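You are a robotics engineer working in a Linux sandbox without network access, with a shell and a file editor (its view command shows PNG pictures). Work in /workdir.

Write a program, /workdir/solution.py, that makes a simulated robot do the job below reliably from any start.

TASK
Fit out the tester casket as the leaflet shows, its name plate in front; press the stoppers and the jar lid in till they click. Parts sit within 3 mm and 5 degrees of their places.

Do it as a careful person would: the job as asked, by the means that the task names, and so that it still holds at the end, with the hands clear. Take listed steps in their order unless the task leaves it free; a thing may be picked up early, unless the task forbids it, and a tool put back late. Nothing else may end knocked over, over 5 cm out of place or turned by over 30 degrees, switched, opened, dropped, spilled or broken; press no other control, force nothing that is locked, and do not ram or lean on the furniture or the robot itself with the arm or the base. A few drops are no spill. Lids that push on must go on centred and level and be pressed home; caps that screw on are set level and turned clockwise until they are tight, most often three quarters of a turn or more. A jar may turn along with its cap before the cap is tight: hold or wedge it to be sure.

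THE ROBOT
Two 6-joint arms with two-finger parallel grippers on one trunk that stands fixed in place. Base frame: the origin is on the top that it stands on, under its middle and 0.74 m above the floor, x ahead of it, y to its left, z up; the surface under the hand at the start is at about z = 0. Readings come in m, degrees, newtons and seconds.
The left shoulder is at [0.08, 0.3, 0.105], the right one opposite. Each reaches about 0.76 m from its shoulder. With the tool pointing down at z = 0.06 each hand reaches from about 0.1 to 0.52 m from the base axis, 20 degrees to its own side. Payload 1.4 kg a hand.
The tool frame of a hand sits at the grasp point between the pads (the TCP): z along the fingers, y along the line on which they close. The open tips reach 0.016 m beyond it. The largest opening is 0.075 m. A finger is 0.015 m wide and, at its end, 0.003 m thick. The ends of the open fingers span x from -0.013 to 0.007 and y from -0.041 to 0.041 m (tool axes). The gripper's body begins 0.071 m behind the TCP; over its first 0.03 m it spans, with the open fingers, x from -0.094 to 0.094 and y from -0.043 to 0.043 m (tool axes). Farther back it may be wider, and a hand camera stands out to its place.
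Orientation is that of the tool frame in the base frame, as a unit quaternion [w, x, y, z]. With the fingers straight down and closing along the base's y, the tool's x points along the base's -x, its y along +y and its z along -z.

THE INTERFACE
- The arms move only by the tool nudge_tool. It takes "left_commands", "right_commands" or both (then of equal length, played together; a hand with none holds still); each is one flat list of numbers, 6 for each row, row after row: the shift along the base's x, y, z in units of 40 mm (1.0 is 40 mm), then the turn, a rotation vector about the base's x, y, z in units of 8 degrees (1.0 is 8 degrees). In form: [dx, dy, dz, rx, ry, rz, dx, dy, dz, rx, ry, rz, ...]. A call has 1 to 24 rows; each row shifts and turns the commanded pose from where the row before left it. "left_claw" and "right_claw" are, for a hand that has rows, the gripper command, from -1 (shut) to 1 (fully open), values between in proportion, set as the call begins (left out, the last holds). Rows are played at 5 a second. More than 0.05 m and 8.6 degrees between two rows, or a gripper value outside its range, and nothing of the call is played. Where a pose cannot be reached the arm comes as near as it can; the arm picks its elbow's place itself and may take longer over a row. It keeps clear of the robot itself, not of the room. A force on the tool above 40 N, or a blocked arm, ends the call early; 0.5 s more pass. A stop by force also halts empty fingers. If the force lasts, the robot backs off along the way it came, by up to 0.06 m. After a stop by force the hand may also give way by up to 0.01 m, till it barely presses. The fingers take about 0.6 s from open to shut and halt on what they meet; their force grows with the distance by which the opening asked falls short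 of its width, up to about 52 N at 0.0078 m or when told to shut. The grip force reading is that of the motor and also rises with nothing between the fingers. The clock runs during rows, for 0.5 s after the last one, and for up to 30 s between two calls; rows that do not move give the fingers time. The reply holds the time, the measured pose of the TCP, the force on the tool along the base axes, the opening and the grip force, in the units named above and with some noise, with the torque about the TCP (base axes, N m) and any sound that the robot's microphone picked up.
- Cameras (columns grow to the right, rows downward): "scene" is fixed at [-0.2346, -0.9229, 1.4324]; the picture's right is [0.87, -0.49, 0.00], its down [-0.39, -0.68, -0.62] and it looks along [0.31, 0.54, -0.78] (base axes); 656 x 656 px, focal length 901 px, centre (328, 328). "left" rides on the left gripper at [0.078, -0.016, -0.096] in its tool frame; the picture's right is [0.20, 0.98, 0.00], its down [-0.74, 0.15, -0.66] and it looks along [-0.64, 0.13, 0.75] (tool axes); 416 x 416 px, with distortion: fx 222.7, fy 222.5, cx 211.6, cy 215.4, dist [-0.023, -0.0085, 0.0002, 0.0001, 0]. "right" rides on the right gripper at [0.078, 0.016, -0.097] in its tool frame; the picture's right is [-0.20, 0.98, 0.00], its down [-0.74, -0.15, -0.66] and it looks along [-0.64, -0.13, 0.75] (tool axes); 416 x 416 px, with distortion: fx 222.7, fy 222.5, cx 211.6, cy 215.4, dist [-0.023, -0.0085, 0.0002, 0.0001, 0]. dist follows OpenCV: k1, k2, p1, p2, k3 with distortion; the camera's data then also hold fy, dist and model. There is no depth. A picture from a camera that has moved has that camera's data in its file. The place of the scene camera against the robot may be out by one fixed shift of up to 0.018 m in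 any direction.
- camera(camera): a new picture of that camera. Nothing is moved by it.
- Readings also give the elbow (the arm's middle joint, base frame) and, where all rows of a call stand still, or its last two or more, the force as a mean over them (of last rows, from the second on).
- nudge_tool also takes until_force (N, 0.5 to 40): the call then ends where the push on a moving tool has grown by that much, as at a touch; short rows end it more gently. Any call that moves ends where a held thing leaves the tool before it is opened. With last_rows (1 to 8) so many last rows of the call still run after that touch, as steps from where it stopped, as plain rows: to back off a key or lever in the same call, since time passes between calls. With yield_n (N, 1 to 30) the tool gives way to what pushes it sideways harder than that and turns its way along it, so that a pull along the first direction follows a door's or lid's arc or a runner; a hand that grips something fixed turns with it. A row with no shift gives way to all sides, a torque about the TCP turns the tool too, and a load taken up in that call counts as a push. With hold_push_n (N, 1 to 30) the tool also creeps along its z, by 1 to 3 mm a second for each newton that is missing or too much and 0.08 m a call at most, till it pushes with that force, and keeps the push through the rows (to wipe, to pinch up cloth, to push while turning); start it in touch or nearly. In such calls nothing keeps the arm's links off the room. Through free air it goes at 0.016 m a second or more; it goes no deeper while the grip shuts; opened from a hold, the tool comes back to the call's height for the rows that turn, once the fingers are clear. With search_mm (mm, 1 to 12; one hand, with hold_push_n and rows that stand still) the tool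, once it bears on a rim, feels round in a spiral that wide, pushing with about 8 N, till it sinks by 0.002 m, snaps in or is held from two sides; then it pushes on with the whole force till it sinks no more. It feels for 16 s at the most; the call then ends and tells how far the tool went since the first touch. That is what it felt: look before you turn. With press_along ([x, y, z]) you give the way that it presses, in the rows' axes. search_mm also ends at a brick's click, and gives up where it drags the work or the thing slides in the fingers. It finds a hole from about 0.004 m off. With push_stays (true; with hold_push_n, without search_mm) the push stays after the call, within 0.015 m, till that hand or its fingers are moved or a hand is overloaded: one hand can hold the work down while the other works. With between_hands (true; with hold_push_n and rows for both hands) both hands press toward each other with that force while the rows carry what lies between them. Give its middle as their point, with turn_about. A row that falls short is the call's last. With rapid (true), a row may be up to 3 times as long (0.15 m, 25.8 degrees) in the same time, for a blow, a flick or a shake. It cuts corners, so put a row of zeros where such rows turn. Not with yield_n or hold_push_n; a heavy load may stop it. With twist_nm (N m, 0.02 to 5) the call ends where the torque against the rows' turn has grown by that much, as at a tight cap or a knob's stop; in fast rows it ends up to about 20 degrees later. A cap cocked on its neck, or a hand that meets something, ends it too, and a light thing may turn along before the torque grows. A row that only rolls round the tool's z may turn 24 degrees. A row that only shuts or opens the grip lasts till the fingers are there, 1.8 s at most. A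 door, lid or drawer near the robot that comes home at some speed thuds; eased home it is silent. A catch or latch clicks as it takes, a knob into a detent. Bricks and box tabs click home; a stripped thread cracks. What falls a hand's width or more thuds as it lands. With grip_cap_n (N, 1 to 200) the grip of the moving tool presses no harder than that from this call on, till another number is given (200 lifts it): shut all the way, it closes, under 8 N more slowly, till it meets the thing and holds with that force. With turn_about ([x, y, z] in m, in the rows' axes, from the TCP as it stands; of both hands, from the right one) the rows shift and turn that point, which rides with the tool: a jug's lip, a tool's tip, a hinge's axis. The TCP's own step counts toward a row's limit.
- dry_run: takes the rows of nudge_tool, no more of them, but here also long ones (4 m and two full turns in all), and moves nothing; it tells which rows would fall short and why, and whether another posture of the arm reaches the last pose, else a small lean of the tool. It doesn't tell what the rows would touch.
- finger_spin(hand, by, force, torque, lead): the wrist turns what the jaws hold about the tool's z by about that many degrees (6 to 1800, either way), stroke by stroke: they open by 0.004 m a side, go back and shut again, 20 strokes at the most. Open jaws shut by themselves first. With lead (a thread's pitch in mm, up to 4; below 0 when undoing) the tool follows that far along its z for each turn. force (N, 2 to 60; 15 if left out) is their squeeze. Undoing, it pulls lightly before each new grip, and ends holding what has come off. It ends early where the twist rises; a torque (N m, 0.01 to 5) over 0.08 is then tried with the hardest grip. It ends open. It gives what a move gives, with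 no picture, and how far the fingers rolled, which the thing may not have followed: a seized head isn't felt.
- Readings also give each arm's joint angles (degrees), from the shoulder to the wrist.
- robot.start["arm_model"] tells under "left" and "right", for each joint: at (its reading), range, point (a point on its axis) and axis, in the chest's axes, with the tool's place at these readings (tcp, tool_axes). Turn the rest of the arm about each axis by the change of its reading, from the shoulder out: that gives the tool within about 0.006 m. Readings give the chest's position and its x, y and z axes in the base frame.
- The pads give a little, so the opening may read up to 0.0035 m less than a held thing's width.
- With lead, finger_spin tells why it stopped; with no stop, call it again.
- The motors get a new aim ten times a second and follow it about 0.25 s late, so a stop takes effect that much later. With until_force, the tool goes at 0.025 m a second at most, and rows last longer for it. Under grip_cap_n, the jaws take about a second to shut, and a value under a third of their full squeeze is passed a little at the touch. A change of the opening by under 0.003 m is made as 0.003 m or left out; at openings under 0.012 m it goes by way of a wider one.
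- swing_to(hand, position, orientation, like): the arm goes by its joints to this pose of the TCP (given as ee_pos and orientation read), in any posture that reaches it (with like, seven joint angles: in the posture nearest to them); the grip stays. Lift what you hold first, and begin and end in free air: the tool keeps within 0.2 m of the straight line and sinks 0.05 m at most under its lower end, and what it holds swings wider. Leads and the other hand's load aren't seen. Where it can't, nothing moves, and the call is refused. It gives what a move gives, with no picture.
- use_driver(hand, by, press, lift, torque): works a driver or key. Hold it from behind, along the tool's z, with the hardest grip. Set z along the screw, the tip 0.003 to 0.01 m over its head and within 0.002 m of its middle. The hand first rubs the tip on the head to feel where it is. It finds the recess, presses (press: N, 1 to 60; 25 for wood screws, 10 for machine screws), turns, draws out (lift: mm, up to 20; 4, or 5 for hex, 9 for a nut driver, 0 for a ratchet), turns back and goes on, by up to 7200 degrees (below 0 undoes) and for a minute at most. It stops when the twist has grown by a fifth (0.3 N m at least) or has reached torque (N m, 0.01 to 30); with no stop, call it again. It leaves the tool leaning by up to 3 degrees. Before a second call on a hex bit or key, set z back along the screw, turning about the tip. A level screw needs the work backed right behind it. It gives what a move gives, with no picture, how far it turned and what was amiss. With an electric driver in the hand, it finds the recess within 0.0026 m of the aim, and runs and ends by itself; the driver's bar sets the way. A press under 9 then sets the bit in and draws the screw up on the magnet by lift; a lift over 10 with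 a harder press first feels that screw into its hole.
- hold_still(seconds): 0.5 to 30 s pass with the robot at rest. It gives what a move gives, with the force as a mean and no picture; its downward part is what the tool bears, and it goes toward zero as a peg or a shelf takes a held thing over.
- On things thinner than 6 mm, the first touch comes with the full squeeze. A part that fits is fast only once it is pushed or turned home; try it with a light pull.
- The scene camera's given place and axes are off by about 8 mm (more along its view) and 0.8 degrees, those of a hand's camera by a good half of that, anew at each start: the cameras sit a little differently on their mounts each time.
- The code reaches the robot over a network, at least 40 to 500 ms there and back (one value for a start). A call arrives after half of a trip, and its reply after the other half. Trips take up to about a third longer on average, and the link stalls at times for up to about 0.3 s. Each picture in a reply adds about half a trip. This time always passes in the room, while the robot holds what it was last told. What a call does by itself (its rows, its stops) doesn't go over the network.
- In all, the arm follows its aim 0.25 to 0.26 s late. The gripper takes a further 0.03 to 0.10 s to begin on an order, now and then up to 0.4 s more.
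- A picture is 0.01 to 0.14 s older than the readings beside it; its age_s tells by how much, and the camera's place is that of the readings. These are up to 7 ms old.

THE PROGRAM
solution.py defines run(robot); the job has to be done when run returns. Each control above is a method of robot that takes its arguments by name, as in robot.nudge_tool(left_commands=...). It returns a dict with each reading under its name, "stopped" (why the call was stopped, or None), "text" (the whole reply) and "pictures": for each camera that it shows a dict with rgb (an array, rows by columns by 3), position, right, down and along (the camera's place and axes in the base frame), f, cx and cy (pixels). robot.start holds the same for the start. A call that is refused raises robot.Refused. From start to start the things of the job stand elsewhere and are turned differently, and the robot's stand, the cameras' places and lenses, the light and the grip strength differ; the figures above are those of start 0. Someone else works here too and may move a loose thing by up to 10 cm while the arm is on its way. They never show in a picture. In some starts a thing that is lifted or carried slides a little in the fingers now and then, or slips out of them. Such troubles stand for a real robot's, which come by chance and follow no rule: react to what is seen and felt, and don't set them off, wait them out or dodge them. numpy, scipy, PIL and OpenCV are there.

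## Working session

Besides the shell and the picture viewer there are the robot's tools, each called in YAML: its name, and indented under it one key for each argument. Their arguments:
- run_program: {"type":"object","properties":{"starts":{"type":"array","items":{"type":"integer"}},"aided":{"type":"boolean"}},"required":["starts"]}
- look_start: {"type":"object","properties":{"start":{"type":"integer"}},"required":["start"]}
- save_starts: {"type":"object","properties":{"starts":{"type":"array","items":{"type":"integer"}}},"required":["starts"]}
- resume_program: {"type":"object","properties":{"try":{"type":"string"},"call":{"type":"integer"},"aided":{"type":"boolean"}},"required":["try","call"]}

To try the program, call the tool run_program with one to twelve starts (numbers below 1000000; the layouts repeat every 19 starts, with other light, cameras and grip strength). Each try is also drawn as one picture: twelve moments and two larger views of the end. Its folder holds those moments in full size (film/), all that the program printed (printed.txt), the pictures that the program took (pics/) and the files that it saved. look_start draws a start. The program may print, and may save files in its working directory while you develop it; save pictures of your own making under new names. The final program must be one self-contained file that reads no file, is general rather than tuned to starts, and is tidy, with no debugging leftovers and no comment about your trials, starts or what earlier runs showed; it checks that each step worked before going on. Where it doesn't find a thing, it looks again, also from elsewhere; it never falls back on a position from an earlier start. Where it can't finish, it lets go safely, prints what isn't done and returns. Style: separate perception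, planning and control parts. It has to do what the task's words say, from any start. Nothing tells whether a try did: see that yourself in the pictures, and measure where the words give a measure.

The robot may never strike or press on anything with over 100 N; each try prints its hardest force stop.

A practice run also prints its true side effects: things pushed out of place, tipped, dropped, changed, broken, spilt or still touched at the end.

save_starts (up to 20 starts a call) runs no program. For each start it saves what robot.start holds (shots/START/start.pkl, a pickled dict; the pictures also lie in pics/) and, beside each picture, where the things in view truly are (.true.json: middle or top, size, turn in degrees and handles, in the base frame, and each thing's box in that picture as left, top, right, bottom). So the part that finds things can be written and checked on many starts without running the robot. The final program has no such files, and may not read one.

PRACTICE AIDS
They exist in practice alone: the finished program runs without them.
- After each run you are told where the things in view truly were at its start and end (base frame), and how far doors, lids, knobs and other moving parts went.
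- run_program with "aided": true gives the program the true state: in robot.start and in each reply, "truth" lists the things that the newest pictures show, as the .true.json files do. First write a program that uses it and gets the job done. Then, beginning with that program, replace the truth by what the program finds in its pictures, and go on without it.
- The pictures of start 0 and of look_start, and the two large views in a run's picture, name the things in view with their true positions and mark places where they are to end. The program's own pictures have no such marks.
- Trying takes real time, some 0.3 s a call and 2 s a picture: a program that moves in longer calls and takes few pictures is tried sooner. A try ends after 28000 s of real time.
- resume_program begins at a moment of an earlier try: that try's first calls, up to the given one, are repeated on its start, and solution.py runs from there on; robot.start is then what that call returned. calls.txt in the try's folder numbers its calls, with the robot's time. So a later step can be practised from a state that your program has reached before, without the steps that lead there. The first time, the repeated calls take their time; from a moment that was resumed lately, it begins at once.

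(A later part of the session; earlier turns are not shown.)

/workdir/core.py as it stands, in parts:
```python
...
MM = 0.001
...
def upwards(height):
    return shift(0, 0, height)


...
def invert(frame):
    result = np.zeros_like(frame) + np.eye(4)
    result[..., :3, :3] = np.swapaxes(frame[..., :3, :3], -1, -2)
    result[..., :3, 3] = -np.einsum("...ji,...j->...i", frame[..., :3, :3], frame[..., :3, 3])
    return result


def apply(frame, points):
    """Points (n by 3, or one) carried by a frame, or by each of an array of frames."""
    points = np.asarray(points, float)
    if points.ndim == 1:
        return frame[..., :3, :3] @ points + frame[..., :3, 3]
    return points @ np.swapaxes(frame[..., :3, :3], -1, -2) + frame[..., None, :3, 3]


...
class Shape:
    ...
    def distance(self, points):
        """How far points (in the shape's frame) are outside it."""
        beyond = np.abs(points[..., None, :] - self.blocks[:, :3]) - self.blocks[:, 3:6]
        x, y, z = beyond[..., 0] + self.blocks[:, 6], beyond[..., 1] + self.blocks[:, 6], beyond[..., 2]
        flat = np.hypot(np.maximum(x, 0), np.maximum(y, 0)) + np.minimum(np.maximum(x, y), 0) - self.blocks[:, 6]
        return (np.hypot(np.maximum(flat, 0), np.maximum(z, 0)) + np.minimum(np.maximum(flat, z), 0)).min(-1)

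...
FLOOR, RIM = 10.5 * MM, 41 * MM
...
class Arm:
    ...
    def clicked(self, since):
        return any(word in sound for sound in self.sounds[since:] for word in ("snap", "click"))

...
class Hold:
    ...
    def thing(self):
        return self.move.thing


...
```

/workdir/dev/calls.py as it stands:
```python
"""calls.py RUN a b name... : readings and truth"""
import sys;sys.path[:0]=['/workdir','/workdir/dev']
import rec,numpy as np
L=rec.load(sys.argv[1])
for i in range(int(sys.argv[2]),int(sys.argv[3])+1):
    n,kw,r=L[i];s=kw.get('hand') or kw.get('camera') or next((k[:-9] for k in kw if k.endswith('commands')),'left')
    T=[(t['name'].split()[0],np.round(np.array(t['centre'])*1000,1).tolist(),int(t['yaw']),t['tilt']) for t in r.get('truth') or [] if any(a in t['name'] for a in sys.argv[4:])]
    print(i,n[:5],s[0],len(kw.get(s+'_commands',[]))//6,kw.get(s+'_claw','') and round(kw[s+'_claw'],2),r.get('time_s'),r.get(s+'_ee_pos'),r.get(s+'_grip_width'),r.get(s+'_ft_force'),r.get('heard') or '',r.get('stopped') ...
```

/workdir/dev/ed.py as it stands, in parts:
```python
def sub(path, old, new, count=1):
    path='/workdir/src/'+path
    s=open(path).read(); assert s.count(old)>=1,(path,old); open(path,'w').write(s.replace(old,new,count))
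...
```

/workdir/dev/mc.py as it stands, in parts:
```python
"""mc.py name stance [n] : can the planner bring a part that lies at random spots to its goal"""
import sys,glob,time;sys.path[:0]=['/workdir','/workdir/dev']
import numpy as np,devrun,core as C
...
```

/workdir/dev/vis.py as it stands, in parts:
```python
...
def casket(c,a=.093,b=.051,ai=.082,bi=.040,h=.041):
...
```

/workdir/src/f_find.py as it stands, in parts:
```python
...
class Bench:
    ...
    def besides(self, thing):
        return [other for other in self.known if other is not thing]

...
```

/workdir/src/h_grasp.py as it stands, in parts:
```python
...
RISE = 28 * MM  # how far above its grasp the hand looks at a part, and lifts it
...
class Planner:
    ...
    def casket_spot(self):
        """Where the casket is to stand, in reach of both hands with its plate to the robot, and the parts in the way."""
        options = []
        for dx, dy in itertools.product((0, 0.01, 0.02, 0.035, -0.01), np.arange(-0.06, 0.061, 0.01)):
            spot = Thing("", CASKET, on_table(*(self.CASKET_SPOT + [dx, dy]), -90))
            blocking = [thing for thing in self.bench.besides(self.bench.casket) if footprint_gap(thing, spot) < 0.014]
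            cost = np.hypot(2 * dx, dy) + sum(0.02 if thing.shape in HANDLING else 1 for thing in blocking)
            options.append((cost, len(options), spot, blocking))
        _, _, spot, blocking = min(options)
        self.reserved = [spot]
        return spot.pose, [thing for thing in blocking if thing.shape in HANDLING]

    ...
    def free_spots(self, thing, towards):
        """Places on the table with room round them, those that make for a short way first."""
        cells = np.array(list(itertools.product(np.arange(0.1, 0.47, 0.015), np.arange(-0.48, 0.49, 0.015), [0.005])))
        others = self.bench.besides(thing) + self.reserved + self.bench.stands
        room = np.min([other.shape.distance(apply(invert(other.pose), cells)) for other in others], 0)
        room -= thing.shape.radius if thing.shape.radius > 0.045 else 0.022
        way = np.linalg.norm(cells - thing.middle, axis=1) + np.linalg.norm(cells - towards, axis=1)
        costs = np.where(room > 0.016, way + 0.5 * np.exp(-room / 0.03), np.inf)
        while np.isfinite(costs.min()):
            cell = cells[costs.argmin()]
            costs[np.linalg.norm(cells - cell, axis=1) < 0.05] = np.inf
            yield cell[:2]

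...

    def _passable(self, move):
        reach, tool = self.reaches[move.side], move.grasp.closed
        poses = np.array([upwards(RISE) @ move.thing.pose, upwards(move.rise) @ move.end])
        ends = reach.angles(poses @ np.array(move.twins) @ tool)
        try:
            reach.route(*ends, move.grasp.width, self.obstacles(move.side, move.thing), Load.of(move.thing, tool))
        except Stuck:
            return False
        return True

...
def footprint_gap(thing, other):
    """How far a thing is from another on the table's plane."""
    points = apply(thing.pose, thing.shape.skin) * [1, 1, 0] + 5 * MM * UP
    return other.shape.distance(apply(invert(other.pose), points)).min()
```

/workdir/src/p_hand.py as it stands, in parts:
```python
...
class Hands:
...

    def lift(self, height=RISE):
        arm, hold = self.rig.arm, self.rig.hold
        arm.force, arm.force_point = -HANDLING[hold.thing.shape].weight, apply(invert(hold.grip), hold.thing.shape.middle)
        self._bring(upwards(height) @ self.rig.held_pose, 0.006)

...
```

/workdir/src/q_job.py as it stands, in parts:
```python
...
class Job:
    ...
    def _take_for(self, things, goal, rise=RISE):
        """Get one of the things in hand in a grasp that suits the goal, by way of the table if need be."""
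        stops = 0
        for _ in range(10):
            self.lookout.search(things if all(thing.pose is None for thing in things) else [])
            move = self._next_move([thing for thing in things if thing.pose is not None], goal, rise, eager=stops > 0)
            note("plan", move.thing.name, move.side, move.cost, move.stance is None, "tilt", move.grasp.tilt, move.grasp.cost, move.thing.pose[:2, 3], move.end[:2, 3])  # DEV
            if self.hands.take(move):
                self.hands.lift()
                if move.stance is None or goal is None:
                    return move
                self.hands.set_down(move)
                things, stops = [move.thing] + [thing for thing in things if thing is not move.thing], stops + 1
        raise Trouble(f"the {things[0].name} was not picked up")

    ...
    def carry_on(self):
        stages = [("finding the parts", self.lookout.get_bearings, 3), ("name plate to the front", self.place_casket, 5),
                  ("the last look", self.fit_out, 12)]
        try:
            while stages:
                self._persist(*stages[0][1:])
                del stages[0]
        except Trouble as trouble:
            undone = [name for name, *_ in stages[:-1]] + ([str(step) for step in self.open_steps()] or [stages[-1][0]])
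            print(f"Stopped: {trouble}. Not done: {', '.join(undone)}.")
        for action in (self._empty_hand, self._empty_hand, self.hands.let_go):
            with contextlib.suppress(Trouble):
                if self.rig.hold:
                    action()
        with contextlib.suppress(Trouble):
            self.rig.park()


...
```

```bash
cd /workdir; export OMP_NUM_THREADS=1 OPENBLAS_NUM_THREADS=1; cat > /tmp/e1.py <<'EOF'
import sys;sys.path.insert(0,'/workdir/dev')
from ed import sub
sub('h_grasp.py','''        others = self.bench.besides(thing) + self.reserved + self.bench.stands
        room = np.min([other.shape.distance(apply(invert(other.pose), cells)) for other in others], 0)
''','''        others = self.bench.besides(thing) + self.reserved + self.bench.stands
        room = np.min([other.shape.distance(apply(invert(other.pose), cells)) - 0.045 * (other in self.bench.stands)
                       for other in others], 0)
''')
sub('h_grasp.py','''            blocking = [thing for thing in self.bench.besides(self.bench.casket) if footprint_gap(thing, spot) < 0.014]
''','''            blocking = [thing for thing in self.bench.besides(self.bench.casket)
                        if footprint_gap(thing, spot) < (0.08 if thing.fallen else 0.014)]
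''')
EOF
python3 /tmp/e1.py; python3 build.py; (timeout 500 python3 dev/mc.py "white decanter" 90 40 > /tmp/mc1.txt 2>&1 &) ; grep -n "^145[0-9] \|^144[0-9] " runs/027_start135/log.txt | cut -c1-220; python3 dev/calls.py 027_start135 1450 1458 2>&1 | cut -c1-260 | tail -12; cat src/f_find.py
```

```text
697:1454 find jar [0.095 0.576] 0.00 0.50 0.00
698:1454 find jar [0.185 0.594] 0.00 0.33 0.00
699:1454 find jar [0.425 0.564] 0.00 0.30 0.00
700:1454 find jar [0.462 0.587] 0.00 0.29 0.49
701:1454 fallen jar 0.72 [0.452 0.570 0.020] [0.2 1.0 -0.1] 0.22
702:1454 fallen jar 0.60 [0.456 0.522 0.068] [-0.554 0.570 0.607] 0.17
703:1454 fallen jar 0.57 [0.476 0.584 0.030] [-0.737 0.412 0.535] 0.24
704:1454 fallen jar 0.52 [0.365 0.571 0.024] [0.4 0.9 0.2] 0.20
705:1454 fallen jar 0.52 [0.052 0.241 0.119] [1.0 0.2 0.0] 0.44
706:1456 TROUBLE the left arm was stopped (left hand out of reach, approached as far as the arm can: row 21 (row 21: the arm would meet the robot's body; short by 0.011 m and 6.0 degrees))
1450 camer l 0  None None None None  
1451 nudge l 13  2962.0 [0.1379, 0.4536, 0.1756] 0.075 [0.8, 2.2, 2.1]  
1452 camer l 0  None None None None  
1453 nudge l 17  2966.4 [0.1485, 0.2168, 0.1722] 0.075 [1.4, 2.3, 2.8]  
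1454 camer l 0  None None None None  
1455 nudge l 23  2984.4 [0.0596, 0.2137, 0.1151] 0.075 [-3.4, 0.2, 1.6]  
1456 swing l 0  2985.3 [0.0597, 0.2138, 0.1151] 0.075 [-1.2, 0.4, 0.2]  
1457 nudge l 2  2986.5 [0.0597, 0.2137, 0.115] 0.075 [-1.0, 0.9, -0.9]  
1458 nudge l 6  2988.4 [0.0605, 0.2041, 0.1406] 0.075 [-0.2, 1.2, -2.9]  
# ======================================================================================
# Perception: finding the things
# ======================================================================================

GRID = 3 * MM
TABLE_GRID = np.stack(np.meshgrid(np.arange(-0.07, 0.72, GRID), np.arange(-0.63, 0.63, GRID), indexing="ij"), -1)


def over_table(points):
    """Whether things with these middles would be on the table, clear of its edges and of the wall."""
    return (np.abs(points[..., 0] - 0.32) < 0.375) & (np.abs(points[..., 1]) < 0.605)


@dataclass
class Sign:
    """How a thing shows from above: flat patches of paint (None is the colour in its name)."""

    stance: np.ndarray
    patches: list
    yaws: np.ndarray = (0,)  # the turns of the patches to try
    twist: float = 1.0  # how far its true turn may be from theirs


# The sign of each thing as it usually rests, and then as it lies if it has toppled.
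SIGNS = {
    CASKET: [Sign(UPRIGHT, [("rosewood", block(93, 51, 30, 30))], np.arange(0, 180, 5), 4)],
    LEAFLET: [Sign(UPRIGHT, [("white", block(25, 212, 5, 5, x=25))], np.arange(-20, 21, 2), 2)],
    DIVIDER_RACK: [Sign(UPRIGHT, [("wood", block(104, 60, 18, 18))], np.arange(0, 180, 4), 3)],
    STOPPER_RACK: [Sign(UPRIGHT, [("wood", block(126, 19, 18, 18))], np.arange(0, 180, 3), 2)],
    DECANTER: [Sign(UPRIGHT, [(None, drum(17, 30, 30))], twist=8),
               Sign(LYING_DECANTER, [(None, block(22, 17, 30, 30, x=2.5)), (None, block(8, 8, 24, 24, x=-30))],
                    np.arange(0, 360, 10), 8)],
    JAR: [Sign(UPRIGHT, [("dark", drum(14, 54, 54))])],
    FUNNEL: [Sign(UPRIGHT, [("copper", drum(15, 6, 6))])],
    LID: [Sign(UPRIGHT, [("white", drum(16, 10, 10))])],
    STOPPER: [Sign(LYING_STOPPER, [("gold", block(10, 7, 10, 10, x=-3, rounding=5)),
                                   ("white", block(4, 4, 10, 10, x=12))], np.arange(0, 360, 15), 10)],
}


def table_colour(views):
    points = np.c_[TABLE_GRID[40:190:3, 15:-15:3].reshape(-1, 2), np.zeros(50 * 130)]
    colours = np.vstack([view.lookup(view.smooth, view.project(points[unhidden(view, points, ())])) for view in views])
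    greys = colours.mean(1, keepdims=True) + 1
    return np.median(colours / greys, 0) * np.median(greys)


def paint_share(views, points, paint, others):
    """The share of the paint where the views show the points, and in how many views that is."""
    seen = [view.lookup(painted(view, paint), view.project(points[unhidden(view, points, others)])) for view in views]
    count = sum(map(len, seen))
    return sum(map(np.sum, seen)) / max(count, 1), count / len(points)


def paint_map(views, paint, level, others):
    """For each cell of the table's grid at a level, the share of the views in which it has the paint."""
    points = np.c_[TABLE_GRID.reshape(-1, 2), np.full(TABLE_GRID.size // 2, level)]
    total, weights = np.zeros(len(points)), np.full(len(points), 1e-3)
    for view in views:
        free = view.clear.copy()
        for other in others:
            free &= ~view.outline(apply(other.pose, other.shape.corners), 1)
        cells = np.flatnonzero(unit(points - view.eye) @ view.pose[:3, 2] > 0.6)
        pixels = view.project(points[cells])
        weight = view.lookup(free, pixels) * unit(view.eye - points[cells])[:, 2] ** 3
        total[cells] += weight * view.lookup(painted(view, paint), pixels)
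        weights[cells] += weight
    return (total / (weights + 0.03)).reshape(TABLE_GRID.shape[:2]).astype(np.float32)


def likely_spots(views, thing, sign, others, count):
    """The spots where the sign's patches fit best, with none of their paint round them."""
    scores = np.zeros((len(sign.yaws),) + TABLE_GRID.shape[:2], np.float32)
    for paint, patch in sign.patches:
        shares = paint_map(views, paint or thing.name.split()[0], patch[2], others)
        reach = int((np.linalg.norm(np.abs(patch[:2]) + patch[3:5]) + 0.016) / GRID)
        cells = np.stack(np.mgrid[-reach:reach + 1, -reach:reach + 1, :1], -1)[:, :, 0] * GRID + patch[2] * UP
        for score, yaw in zip(scores, sign.yaws):
            away = Shape([patch]).distance(apply(turn("z", -yaw), cells))
            inside, around = away < 1e-6, (away > 5 * MM) & (away < 14 * MM)
            score += cv2.filter2D(shares, -1, inside / inside.sum() - around / around.sum()) / len(sign.patches)
    best = scores.max(0) * over_table(TABLE_GRID)
    peaks = np.argwhere((best == ndimage.maximum_filter(best, 9)) & (best > 0.1))
    peaks = sorted(map(tuple, peaks), key=lambda peak: -best[peak])[:count]
    return [(best[peak], on_table(*TABLE_GRID[peak], sign.yaws[scores[:, peak[0], peak[1]].argmax()])) for peak in peaks]


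def best_views(views, thing, others, count):
    """The views that show most of the thing, from near and from above."""

    def worth(view):
        shown = unhidden(view, apply(thing.pose, thing.shape.skin), in_front(view, thing, others)).mean()
        return shown**2 * np.sqrt(abs(unit(view.eye - thing.middle)[2])) / np.linalg.norm(view.eye - thing.middle)

    ranked = sorted(((worth(view), index) for index, view in enumerate(views)), reverse=True)
    return [views[index] for value, index in ranked[:count] if value > max(0.3 * ranked[0][0], 0.1)]


def confirm(views, thing, others, twist):
    """Fit the thing in each of the views that show most of it, and keep the fit that they all bear out best; gives how well."""
    views, start, best = best_views(views, thing, others, 3), replace(thing), 0.0
    for view in views:
        fit = measure(view, start, others, 6, twist)
        if fit.merit > 0.45:
            guess = replace(thing, pose=flattened(fit.pose @ invert(thing.stance)) @ thing.stance)
            merits = [fit.merit] + [measure(other, guess, others, 2, min(twist, 4)).merit for other in views if other is not view]
            if (max(merits) + np.mean(merits)) / 2 > best:
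                thing.pose, best = guess.pose, (max(merits) + np.mean(merits)) / 2
        if best > 0.8:
            break
    return best


def overlaps(thing, others, fringe=0.1):
    """Whether more than a fringe of the thing lies inside the others; a rack's slots do not count."""
    points = apply(thing.pose, 0.8 * thing.shape.skin + 0.2 * thing.shape.middle)
    points = points[points[:, 2] > 21 * MM] if thing.stance is IN_STOPPER_RACK or thing.stance is IN_DIVIDER_RACK else points
    return np.any([other.shape.distance(apply(invert(other.pose), points)) < -0.5 * MM for other in others], 0).mean() > fringe


def guesses(views, thing, others, count, hints, toppled):
    """Poses worth a closer look: score by colour, pose, stance, and doubt about the turn."""
    for sign in SIGNS.get(thing.shape, ())[:1 + toppled]:
        for score, spot in likely_spots(views, thing, sign, others, count):
            yield score, spot @ sign.stance, sign.stance, sign.twist
    for spot, stance, paint in hints:
        share, _ = paint_share(views, apply(spot @ stance, thing.shape.middle[None] + 7 * MM * UP), paint, others)
        yield max(share, 0.3), spot @ stance, stance, 2.0


def find(views, missing, others, hints, toppled):
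    """Look for things that are all alike, and give the best places found to as many of them as there are."""
    found = []
    for score, pose, stance, twist in guesses(views, missing[0], others, 2 * len(missing) + 2, hints, toppled):
        guess = Thing(missing[0].name, missing[0].shape, pose, stance)
        support = confirm(views, guess, others, twist) if score > 0.25 else 0.0
        note("find", guess.name, guess.spot[:2, 3], heading(guess.spot[:3, 0]), score, support) if score > 0.29 else 0  # DEV
        if support > 0.55 and score + 1.5 * support > 1.42 and over_table(guess.middle):
            found.append((score + 1.5 * support, guess))
    missing, others = list(missing), list(others)
    for _, guess in sorted(found, key=lambda entry: -entry[0]):
        if missing and not overlaps(guess, others):
            thing = missing.pop(0)
            thing.pose, thing.stance, thing.fallen = guess.pose, guess.stance, False
        others.append(guess)


def free_fit(view, model, expected, covariance):
    """Search by the covariance, then let go of it, so that the fit says what the picture alone says."""
    start = locate(view, model, expected, covariance, samples=4800, keep=8).pose
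    return refine(view, model, start, spread(8, 8, 8, 4, 4, 4))


def facing_like(pose, other):
    """The casket's pose or its half turn, whichever is nearer to the other, if there is one."""
    return pose if other is None or pose[:3, 0] @ other[:3, 0] > 0 else pose @ turn("z", 180)


def casket_model(view, pose, contents, others):
    return model_of(view, Thing("", CASKET, pose), others + [replace(part, pose=pose @ part.place) for part in contents])


def spot_casket(view, before, contents, others):
    """The best fit of the casket anywhere in a view whose own pose may be some degrees and centimetres out."""
    best = NO_FIT
    for _, spot in likely_spots([view], Thing("", CASKET), SIGNS[CASKET][0], others, 3):
        spot, ray = facing_like(spot, before), unit(spot[:3, 3] - view.eye)
        model = casket_model(view, spot, contents, others)
        for beyond in (0, -15, 15, -30, 30):
            fit = free_fit(view, model, shift(beyond * MM * ray) @ spot, spread(8, 8, 6, 2.2, 2.2, 5))
            if fit.support > best.support and fit.count > 120 and abs(fit.pose[2, 3]) < 0.04:
                best = fit
        note("spot", spot[:2, 3], _, best.support, best.count)  # DEV
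        if best.support > 0.8:
            break
    return best


def plate_evidence(views, casket, others):
    """Above 0 if the name plate is on the casket's -y side, as its frame has it; below 0 if on the other."""
    evidence = 0.0
    for side in (1, -1):
        points = apply(casket.pose, [(x * MM, -side * 51.5 * MM, z * MM) for x in range(-36, 37, 4) for z in (12, 20, 28)])
        facing = [view for view in views if unit(view.eye - points.mean(0)) @ casket.pose[:3, 1] * side < -0.25]
        share, count = paint_share(facing, points, "gold", [other for other in others if other is not casket])
        note("plate", side, share, count)  # DEV
        evidence += side * (min(share, 0.4) - 0.2) / 0.2 * min(count, 1.0)
    return evidence


class Bench:
    """All that is known of the things on the table."""

    RACK_SLOTS = {LONG_DIVIDER: [at(0, 48, 0)], SHORT_DIVIDER: [at(-52, 0, 0), at(52, 0, 0), at(0, -48, 0)]}
    RACK_HOLES = [at(x, 0, 0) for x in range(-105, 106, 42)]

    def __init__(self):
        self.casket, self.leaflet = Thing("casket", CASKET), Thing("leaflet", LEAFLET)
        self.divider_rack, self.stopper_rack = Thing("divider rack", DIVIDER_RACK), Thing("stopper rack", STOPPER_RACK)
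        self.fixtures = [self.leaflet, self.divider_rack, self.stopper_rack]
        self.parts = ([Thing("long divider", LONG_DIVIDER)] + [Thing("short divider", SHORT_DIVIDER) for _ in range(3)]
                      + [Thing(f"{colour} decanter", DECANTER) for colour in COLOURS]
                      + [Thing("jar", JAR), Thing("funnel", FUNNEL), Thing("lid", LID)]
                      + [Thing("stopper", STOPPER) for _ in range(6)])
        self.stands = [Thing("pole", POLE, np.eye(4))] + [Thing("arm's foot", ARM_FOOT, on_table(*base[:2]))
                                                          for base in ARM_BASES.values()]

    @property
    def things(self):
        return [self.casket] + self.fixtures + self.parts

    @property
    def known(self):
        return [thing for thing in self.things if thing.pose is not None]

    def besides(self, thing):
        return [other for other in self.known if other is not thing]

    @property
    def missing(self):
        return [thing for thing in self.things if thing.pose is None]

    def loose(self, name=None):
        return [part for part in self.parts if part.place is None and name in (None, part.name)]

    def fitted(self, name):
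        return next((part for part in self.parts if part.place is not None and part.name == name), None)

    def move_casket(self, pose):
        """Put the casket and all that is in it at the pose; None if it is lost."""
        self.casket.pose = pose
        for part in self.parts:
            if part.place is not None:
                part.pose = None if pose is None else pose @ part.place

    def find(self, views, toppled=False):
        """Look in the views for the things that are missing."""
        for _, alike in itertools.groupby(self.missing, lambda thing: thing.name):
            alike = list(alike)
            find(views, alike, self.known + self.stands, self._hints(alike[0]), toppled)
            if alike[0] is self.divider_rack and self.divider_rack.pose is not None:
                self._turn_rack(views)

    def _hints(self, thing):
        """Places that are made for the thing: spot, stance, and the paint that would show there."""
        if thing.shape is STOPPER and self.stopper_rack.pose is not None:
            return [(self.stopper_rack.pose @ hole, IN_STOPPER_RACK, "gold") for hole in self.RACK_HOLES]
        if thing.shape in self.RACK_SLOTS and self.divider_rack.pose is not None:
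            return [(self.divider_rack.pose @ slot, IN_DIVIDER_RACK, "pale") for slot in self.RACK_SLOTS[thing.shape]]
        if thing.name in CELLS and self.fitted("long divider"):
            return [(flattened(self.casket.pose @ CELLS[thing.name]), IN_CASKET, marks_of(thing)[0][0])]
        return ()

    def _turn_rack(self, views):
        """The rack alone looks the same both ways round; the long divider tells which way it stands, and just where."""
        slot = self.RACK_SLOTS[LONG_DIVIDER][0] @ IN_DIVIDER_RACK
        dividers = [Thing("", LONG_DIVIDER, self.divider_rack.pose @ turn("z", yaw) @ slot, IN_DIVIDER_RACK) for yaw in (0, 180)]
        divider = max(dividers, key=lambda divider: confirm(views, divider, self.known, 1.5))
        self.divider_rack.pose = divider.pose @ invert(slot)
```

```bash
sleep 200; cat /tmp/mc1.txt; cd /workdir; cat src/f_lost.py
```

```text
[0.28 0.32] 90/90 44/0 0/G | [ 0.43 -0.13] 44/0 0/G | [ 0.39 -0.06] 54/14 0/G | [0.11 0.18] 120/90 44/0 0/G | [0.44 0.16] 44/0 0/G | [ 0.2  -0.24] 59/14 0/G | [0.37 0.08] 59/14 0/G | [0.11 0.02] STUCK | [0.12 0.1 ] 75/90 44/0 0/G | [0.15 0.22] 59/14 0/G | [ 0.17 -0.29] 59/14 0/G | [0.4  0.26] 44/0 0/G | [ 0.2  -0.35] 59/14 0/G | [0.35 0.23] 44/0 0/G | [ 0.41 -0.05] 44/0 0/G | [0.11 0.12] 90/90 44/0 0/G | [0.39 0.27] 44/0 0/G | [0.19 0.19] 44/0 0/G | [ 0.1  -0.17] STUCK | [0.4  0.09] 44/0 0/G | [ 0.13 -0.17] 120/90 59/14 0/G | [0.31 0.24] 59/14 0/G | [ 0.14 -0.21] 54/14 0/G | [ 0.21 -0.13] 59/14 0/G | [0.44 0.19] 54/14 0/G | [0.37 0.07] 59/14 0/G | [0.34 0.  ] 90/90 44/0 0/G | [0.28 0.2 ] 44/0 0/G | [0.37 0.02] 44/0 0/G | [ 0.44 -0.07] 44/0 0/G | [ 0.39 -0.08] 90/90 44/0 0/G | [0.17 0.34] 105/90 44/0 0/G | [0.27 0.33] 59/14 0/G | [ 0.36 -0.04] 44/0 0/G | [0.4  0.16] 44/0 0/G | [0.2 0.2] 44/0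 0/G | [0.37 0.02] 59/14 0/G | [ 0.35 -0.16] 90/90 44/0 0/G | [0.4  0.31] 90/90 44/0 0/G | [0.33 0.07] 90/90 44/0 0/G | 
== white decanter 90.0 38 of 40 140s
# ======================================================================================
# Perception: finding a part that has fallen, and may lie anyhow on anything
# ======================================================================================


def depth_map(view, others):
    """For each pixel, how far its ray runs free of the table and the others; 0 where the picture is not clear."""
    rays = unit(view.rays(np.mgrid[1:416:3, 1:416:3].T.reshape(-1, 2)))
    depth = view.eye[2] / np.maximum(-rays[:, 2], 1e-3)
    for other in others:
        way, local = other.middle - view.eye, invert(other.pose)
        near = np.flatnonzero(np.linalg.norm(np.cross(rays, way), axis=1) < other.shape.radius)
        enter, leave = passages(other.shape.blocks, apply(local, view.eye), rays[near] @ local[:3, :3].T, -1.5 * MM)
        depth[near] = np.minimum(depth[near], np.where((enter < leave) & (enter > 0), enter, np.inf).min(1))
    return np.kron(depth.reshape(139, 139), np.ones((3, 3)))[:416, :416] * view.clear


class Room:
    """A box of cells: how much of each paint the views show there, and how far each is from all that is known."""

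    def __init__(self, views, depths, paints, middle, half, pitch):
        self.low, self.pitch = np.maximum(middle - half, [-1, -1, -2 * pitch]), pitch
        axes = [np.arange(low, high, pitch) for low, high in zip(self.low, middle + half)]
        self.cells = np.stack(np.meshgrid(*axes, indexing="ij"), -1)
        totals, count = dict.fromkeys(paints, 0.0), 0.7
        for view, depth in zip(views, depths):
            pixels = view.project(self.cells)
            seen = view.lookup(depth, pixels) > np.linalg.norm(self.cells - view.eye, axis=-1)
            totals = {paint: total + seen * view.lookup(painted(view, paint), pixels) for paint, total in totals.items()}
            count = count + seen
        self.shares = {paint: (total + 0.1) / count for paint, total in totals.items()}

    def gaps(self, others):
        cells = self.cells.reshape(-1, 3)
        gaps = cells[:, 2].copy()
        for other in others:
            near = np.flatnonzero(np.linalg.norm(cells - other.middle, axis=1) < other.shape.radius + 0.02)
            gaps[near] = np.minimum(gaps[near], other.shape.distance(apply(invert(other.pose), cells[near])))
        return gaps.reshape(self.cells.shape[:3])

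    def read(self, values, points):
        index = np.clip(np.rint((points - self.low) / self.pitch).astype(int), 0, np.array(values.shape) - 1)
        return values[index[..., 0], index[..., 1], index[..., 2]]


def hull_of(shape):
    """Points on which a shape may rest."""
    return np.vstack([rings(*shape.profile / MM), shape.lines[::12, :3]])


def attitudes(room, thing, others, middle, count):
    """Poses near the middle that put the thing's marks on their paint, with none round it, and let it rest on something."""
    shape, random, gaps = thing.shape, np.random.default_rng(0), room.gaps(others)
    marks, hull = marks_of(thing), hull_of(shape)
    halo = shape.middle + random.uniform(-1, 1, (3000, 3)) * (shape.radius + 6 * MM)
    halo = halo[np.abs(shape.distance(halo) - 5.5 * MM) < 1.5 * MM][:50]

    def scores(poses):
        inside = sum(room.read(room.shares[paint], apply(poses, points)).sum(-1) for paint, points in marks)
        around = room.read(room.shares[marks[0][0]], apply(poses, halo)).mean(-1)
        loose = np.maximum(np.abs(room.read(gaps, apply(poses, hull)).min(-1)) - 2 * MM, 0)
        return inside / sum(len(points) for _, points in marks) - 0.6 * around - 30 * loose

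    poses = from_twist(np.c_[random.normal(middle, 0.3 * shape.radius, (12000, 3)), Rotation.random(12000, random).as_rotvec()])
    poses = poses[np.argsort(-scores(poses @ shift(-shape.middle)))[:60]]
    for scatter in (1.0, 0.7, 0.5, 0.3, 0.2):
        steps = scatter * random.normal(size=(len(poses) * 60, 6)) * np.repeat([3 * MM, 12 * DEG], 3)
        steps[::60] = 0
        trials = poses[:, None] @ from_twist(steps).reshape(len(poses), 60, 4, 4)
        poses = trials[np.arange(len(poses)), scores(trials @ shift(-shape.middle)).argmax(1)]
    poses, chosen = poses @ shift(-shape.middle), []
    for pose in poses[np.argsort(-scores(poses))]:
        if len(chosen) < count and all(pose[:3, 2] @ other[:3, 2] < 0.95 for other in chosen):
            chosen.append(pose)
    return chosen


def fit_in_all(views, thing, others):
    """Lay the thing on the edges of several views at once, in any attitude; gives how well they bear it out."""
    views, centre = best_views(views, thing, others, 5), shift(thing.shape.middle)
    if len(views) < 2:
        return 0.0
    view_error = carried(spread(0.7, 0.7, 0.7, 1, 1, 1), centre)
    for size in (2.5, 1.5, 0.8):
        doubt = carried(spread(*[size] * 3, *[2.5 * size] * 3), centre)
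        fits = [locate(view, model_of(view, thing, others), thing.pose, doubt, tint_of(view, thing, others), 600, 2)
                for view in views]
        weights = [np.linalg.solve(np.eye(6) + fit.information @ view_error, fit.information) * fit.merit**4 for fit in fits]
        pulls = [weight @ to_twist(invert(thing.pose) @ fit.pose) for weight, fit in zip(weights, fits)]
        thing.pose = thing.pose @ from_twist(np.linalg.solve(sum(weights) + 0.1 * np.linalg.inv(doubt), sum(pulls)))
    lowest = apply(thing.pose, hull_of(thing.shape))[:, 2].min()
    level = next((level for level in (0, FLOOR, RIM) if abs(thing.pose[2, 3] - level) < 5 * MM), None)
    standing = level is not None and tilt_of(thing.pose) < 8
    if standing:
        thing.pose = upwards(level) @ flattened(thing.pose)
    elif lowest < 3 * MM:
        thing.pose = upwards(-lowest) @ thing.pose
    if overlaps(thing, others, 0.2):
        return 0.0
    merits = sorted(fit.merit * (0.5 + 0.5 * fit.tint) * np.exp(-fit.surprise**2 / 30) for fit in fits)
    return np.mean(merits[len(fits) // 3:]) + 0.05 * standing


def fallen_guesses(views, thing, others, middle, reach):
    """Where and how the thing may lie within reach of the middle, the likeliest first."""
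    depths, paints = [depth_map(view, others) for view in views], [paint for paint, _ in marks_of(thing)]
    room = Room(views, depths, paints[:1], np.r_[middle, 0.05], np.array([reach, reach, 0.05]), 5 * MM)
    density = ndimage.gaussian_filter(room.shares[paints[0]] ** 2 * (room.gaps(others) > 3 * MM) * over_table(room.cells), 1.3)
    peaks = np.argwhere((density == ndimage.maximum_filter(density, 7)) & (density > 0.05))
    found = []
    for peak in sorted(map(tuple, peaks), key=lambda peak: -density[peak])[:5]:
        near = Room(views, depths, paints, room.cells[peak], thing.shape.radius + 0.02, 2 * MM)
        tried = [Thing(thing.name, thing.shape, pose) for pose in attitudes(near, thing, others, room.cells[peak], 4)]
        found.append(max([(fit_in_all(views, guess, others), guess) for guess in tried], key=lambda entry: entry[0]))
        note("fallen", thing.name, density[peak], found[-1][1].middle, found[-1][1].pose[:3, 2], found[-1][0])  # DEV
    return sorted(found, key=lambda entry: -entry[0])
```

```bash
cd /workdir; export OMP_NUM_THREADS=1 OPENBLAS_NUM_THREADS=1; cat > /tmp/e2.py <<'EOF'
import sys;sys.path.insert(0,'/workdir/dev')
from ed import sub
sub('h_grasp.py','''    def _passable(self, move):
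        reach, tool = self.reaches[move.side], move.grasp.closed
        poses = np.array([upwards(RISE) @ move.thing.pose, upwards(move.rise) @ move.end])
''','''    def lift_of(self, thing):
        """How far the thing has to be lifted to come clear, which is more if it is in the casket."""
        inside = thing is not self.bench.casket and footprint_gap(thing, self.bench.casket) < 0
        return max(RISE, inside * (RIM + 15 * MM - apply(thing.pose, thing.shape.skin)[:, 2].min()))

    def _passable(self, move):
        reach, tool = self.reaches[move.side], move.grasp.closed
        poses = np.array([upwards(self.lift_of(move.thing)) @ move.thing.pose, upwards(move.rise) @ move.end])
''')
sub('q_job.py','''                self.hands.lift()
''','''                self.hands.lift(self.planner.lift_of(move.thing))
''')
sub('p_hand.py','''    def lift(self, height=RISE):''','''    def lift(self, height):''')
sub('q_job.py','''                del stages[0]
        except''','''                del stages[0]
            print("Done: the casket is fitted out, and the stoppers and the lid have clicked.")
        except''')
EOF
python3 /tmp/e2.py; grep -n "lift(" src/*.py; python3 build.py; cat dev/replay.py | head -30; timeout 200 python3 dev/mc.py "white decanter" 90 3
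```

```text
src/p_hand.py:67:    def lift(self, height):
src/p_hand.py:77:                self.lift(np.clip(RIM + 20 * MM - self.rig.held_pose[2, 3], 15 * MM, 50 * MM))
src/q_job.py:57:                self.hands.lift(self.planner.lift_of(move.thing))
import sys,os,runpy,traceback;sys.path[:0]=['/workdir','/workdir/dev']
import rec
def replay(run,stop=None,prog=None):
    os.makedirs('/tmp/rp',exist_ok=True);os.chdir('/tmp/rp');os.system('rm -f /tmp/rp/*')
    rec.Rec=lambda r:r
    try: runpy.run_path(prog or f'/workdir/runs/{run}/solution.py')['run'](rec.Replay(run,stop))
    except BaseException as e:
        print('ended:',repr(e));tb=e.__traceback__;L={}
        if not isinstance(e,rec.End): traceback.print_exc(limit=-4)
        while tb: L[tb.tb_frame.f_code.co_name]=tb.tb_frame.f_locals;tb=tb.tb_next
        return L
if __name__=='__main__': replay(sys.argv[1],prog=sys.argv[2] if len(sys.argv)>2 else None)
[0.28 0.32] 90/90 44/0 0/G | [ 0.43 -0.13] 44/0 0/G | [ 0.39 -0.06] 54/14 0/G | 
== white decanter 90.0 3 of 3 11s
```

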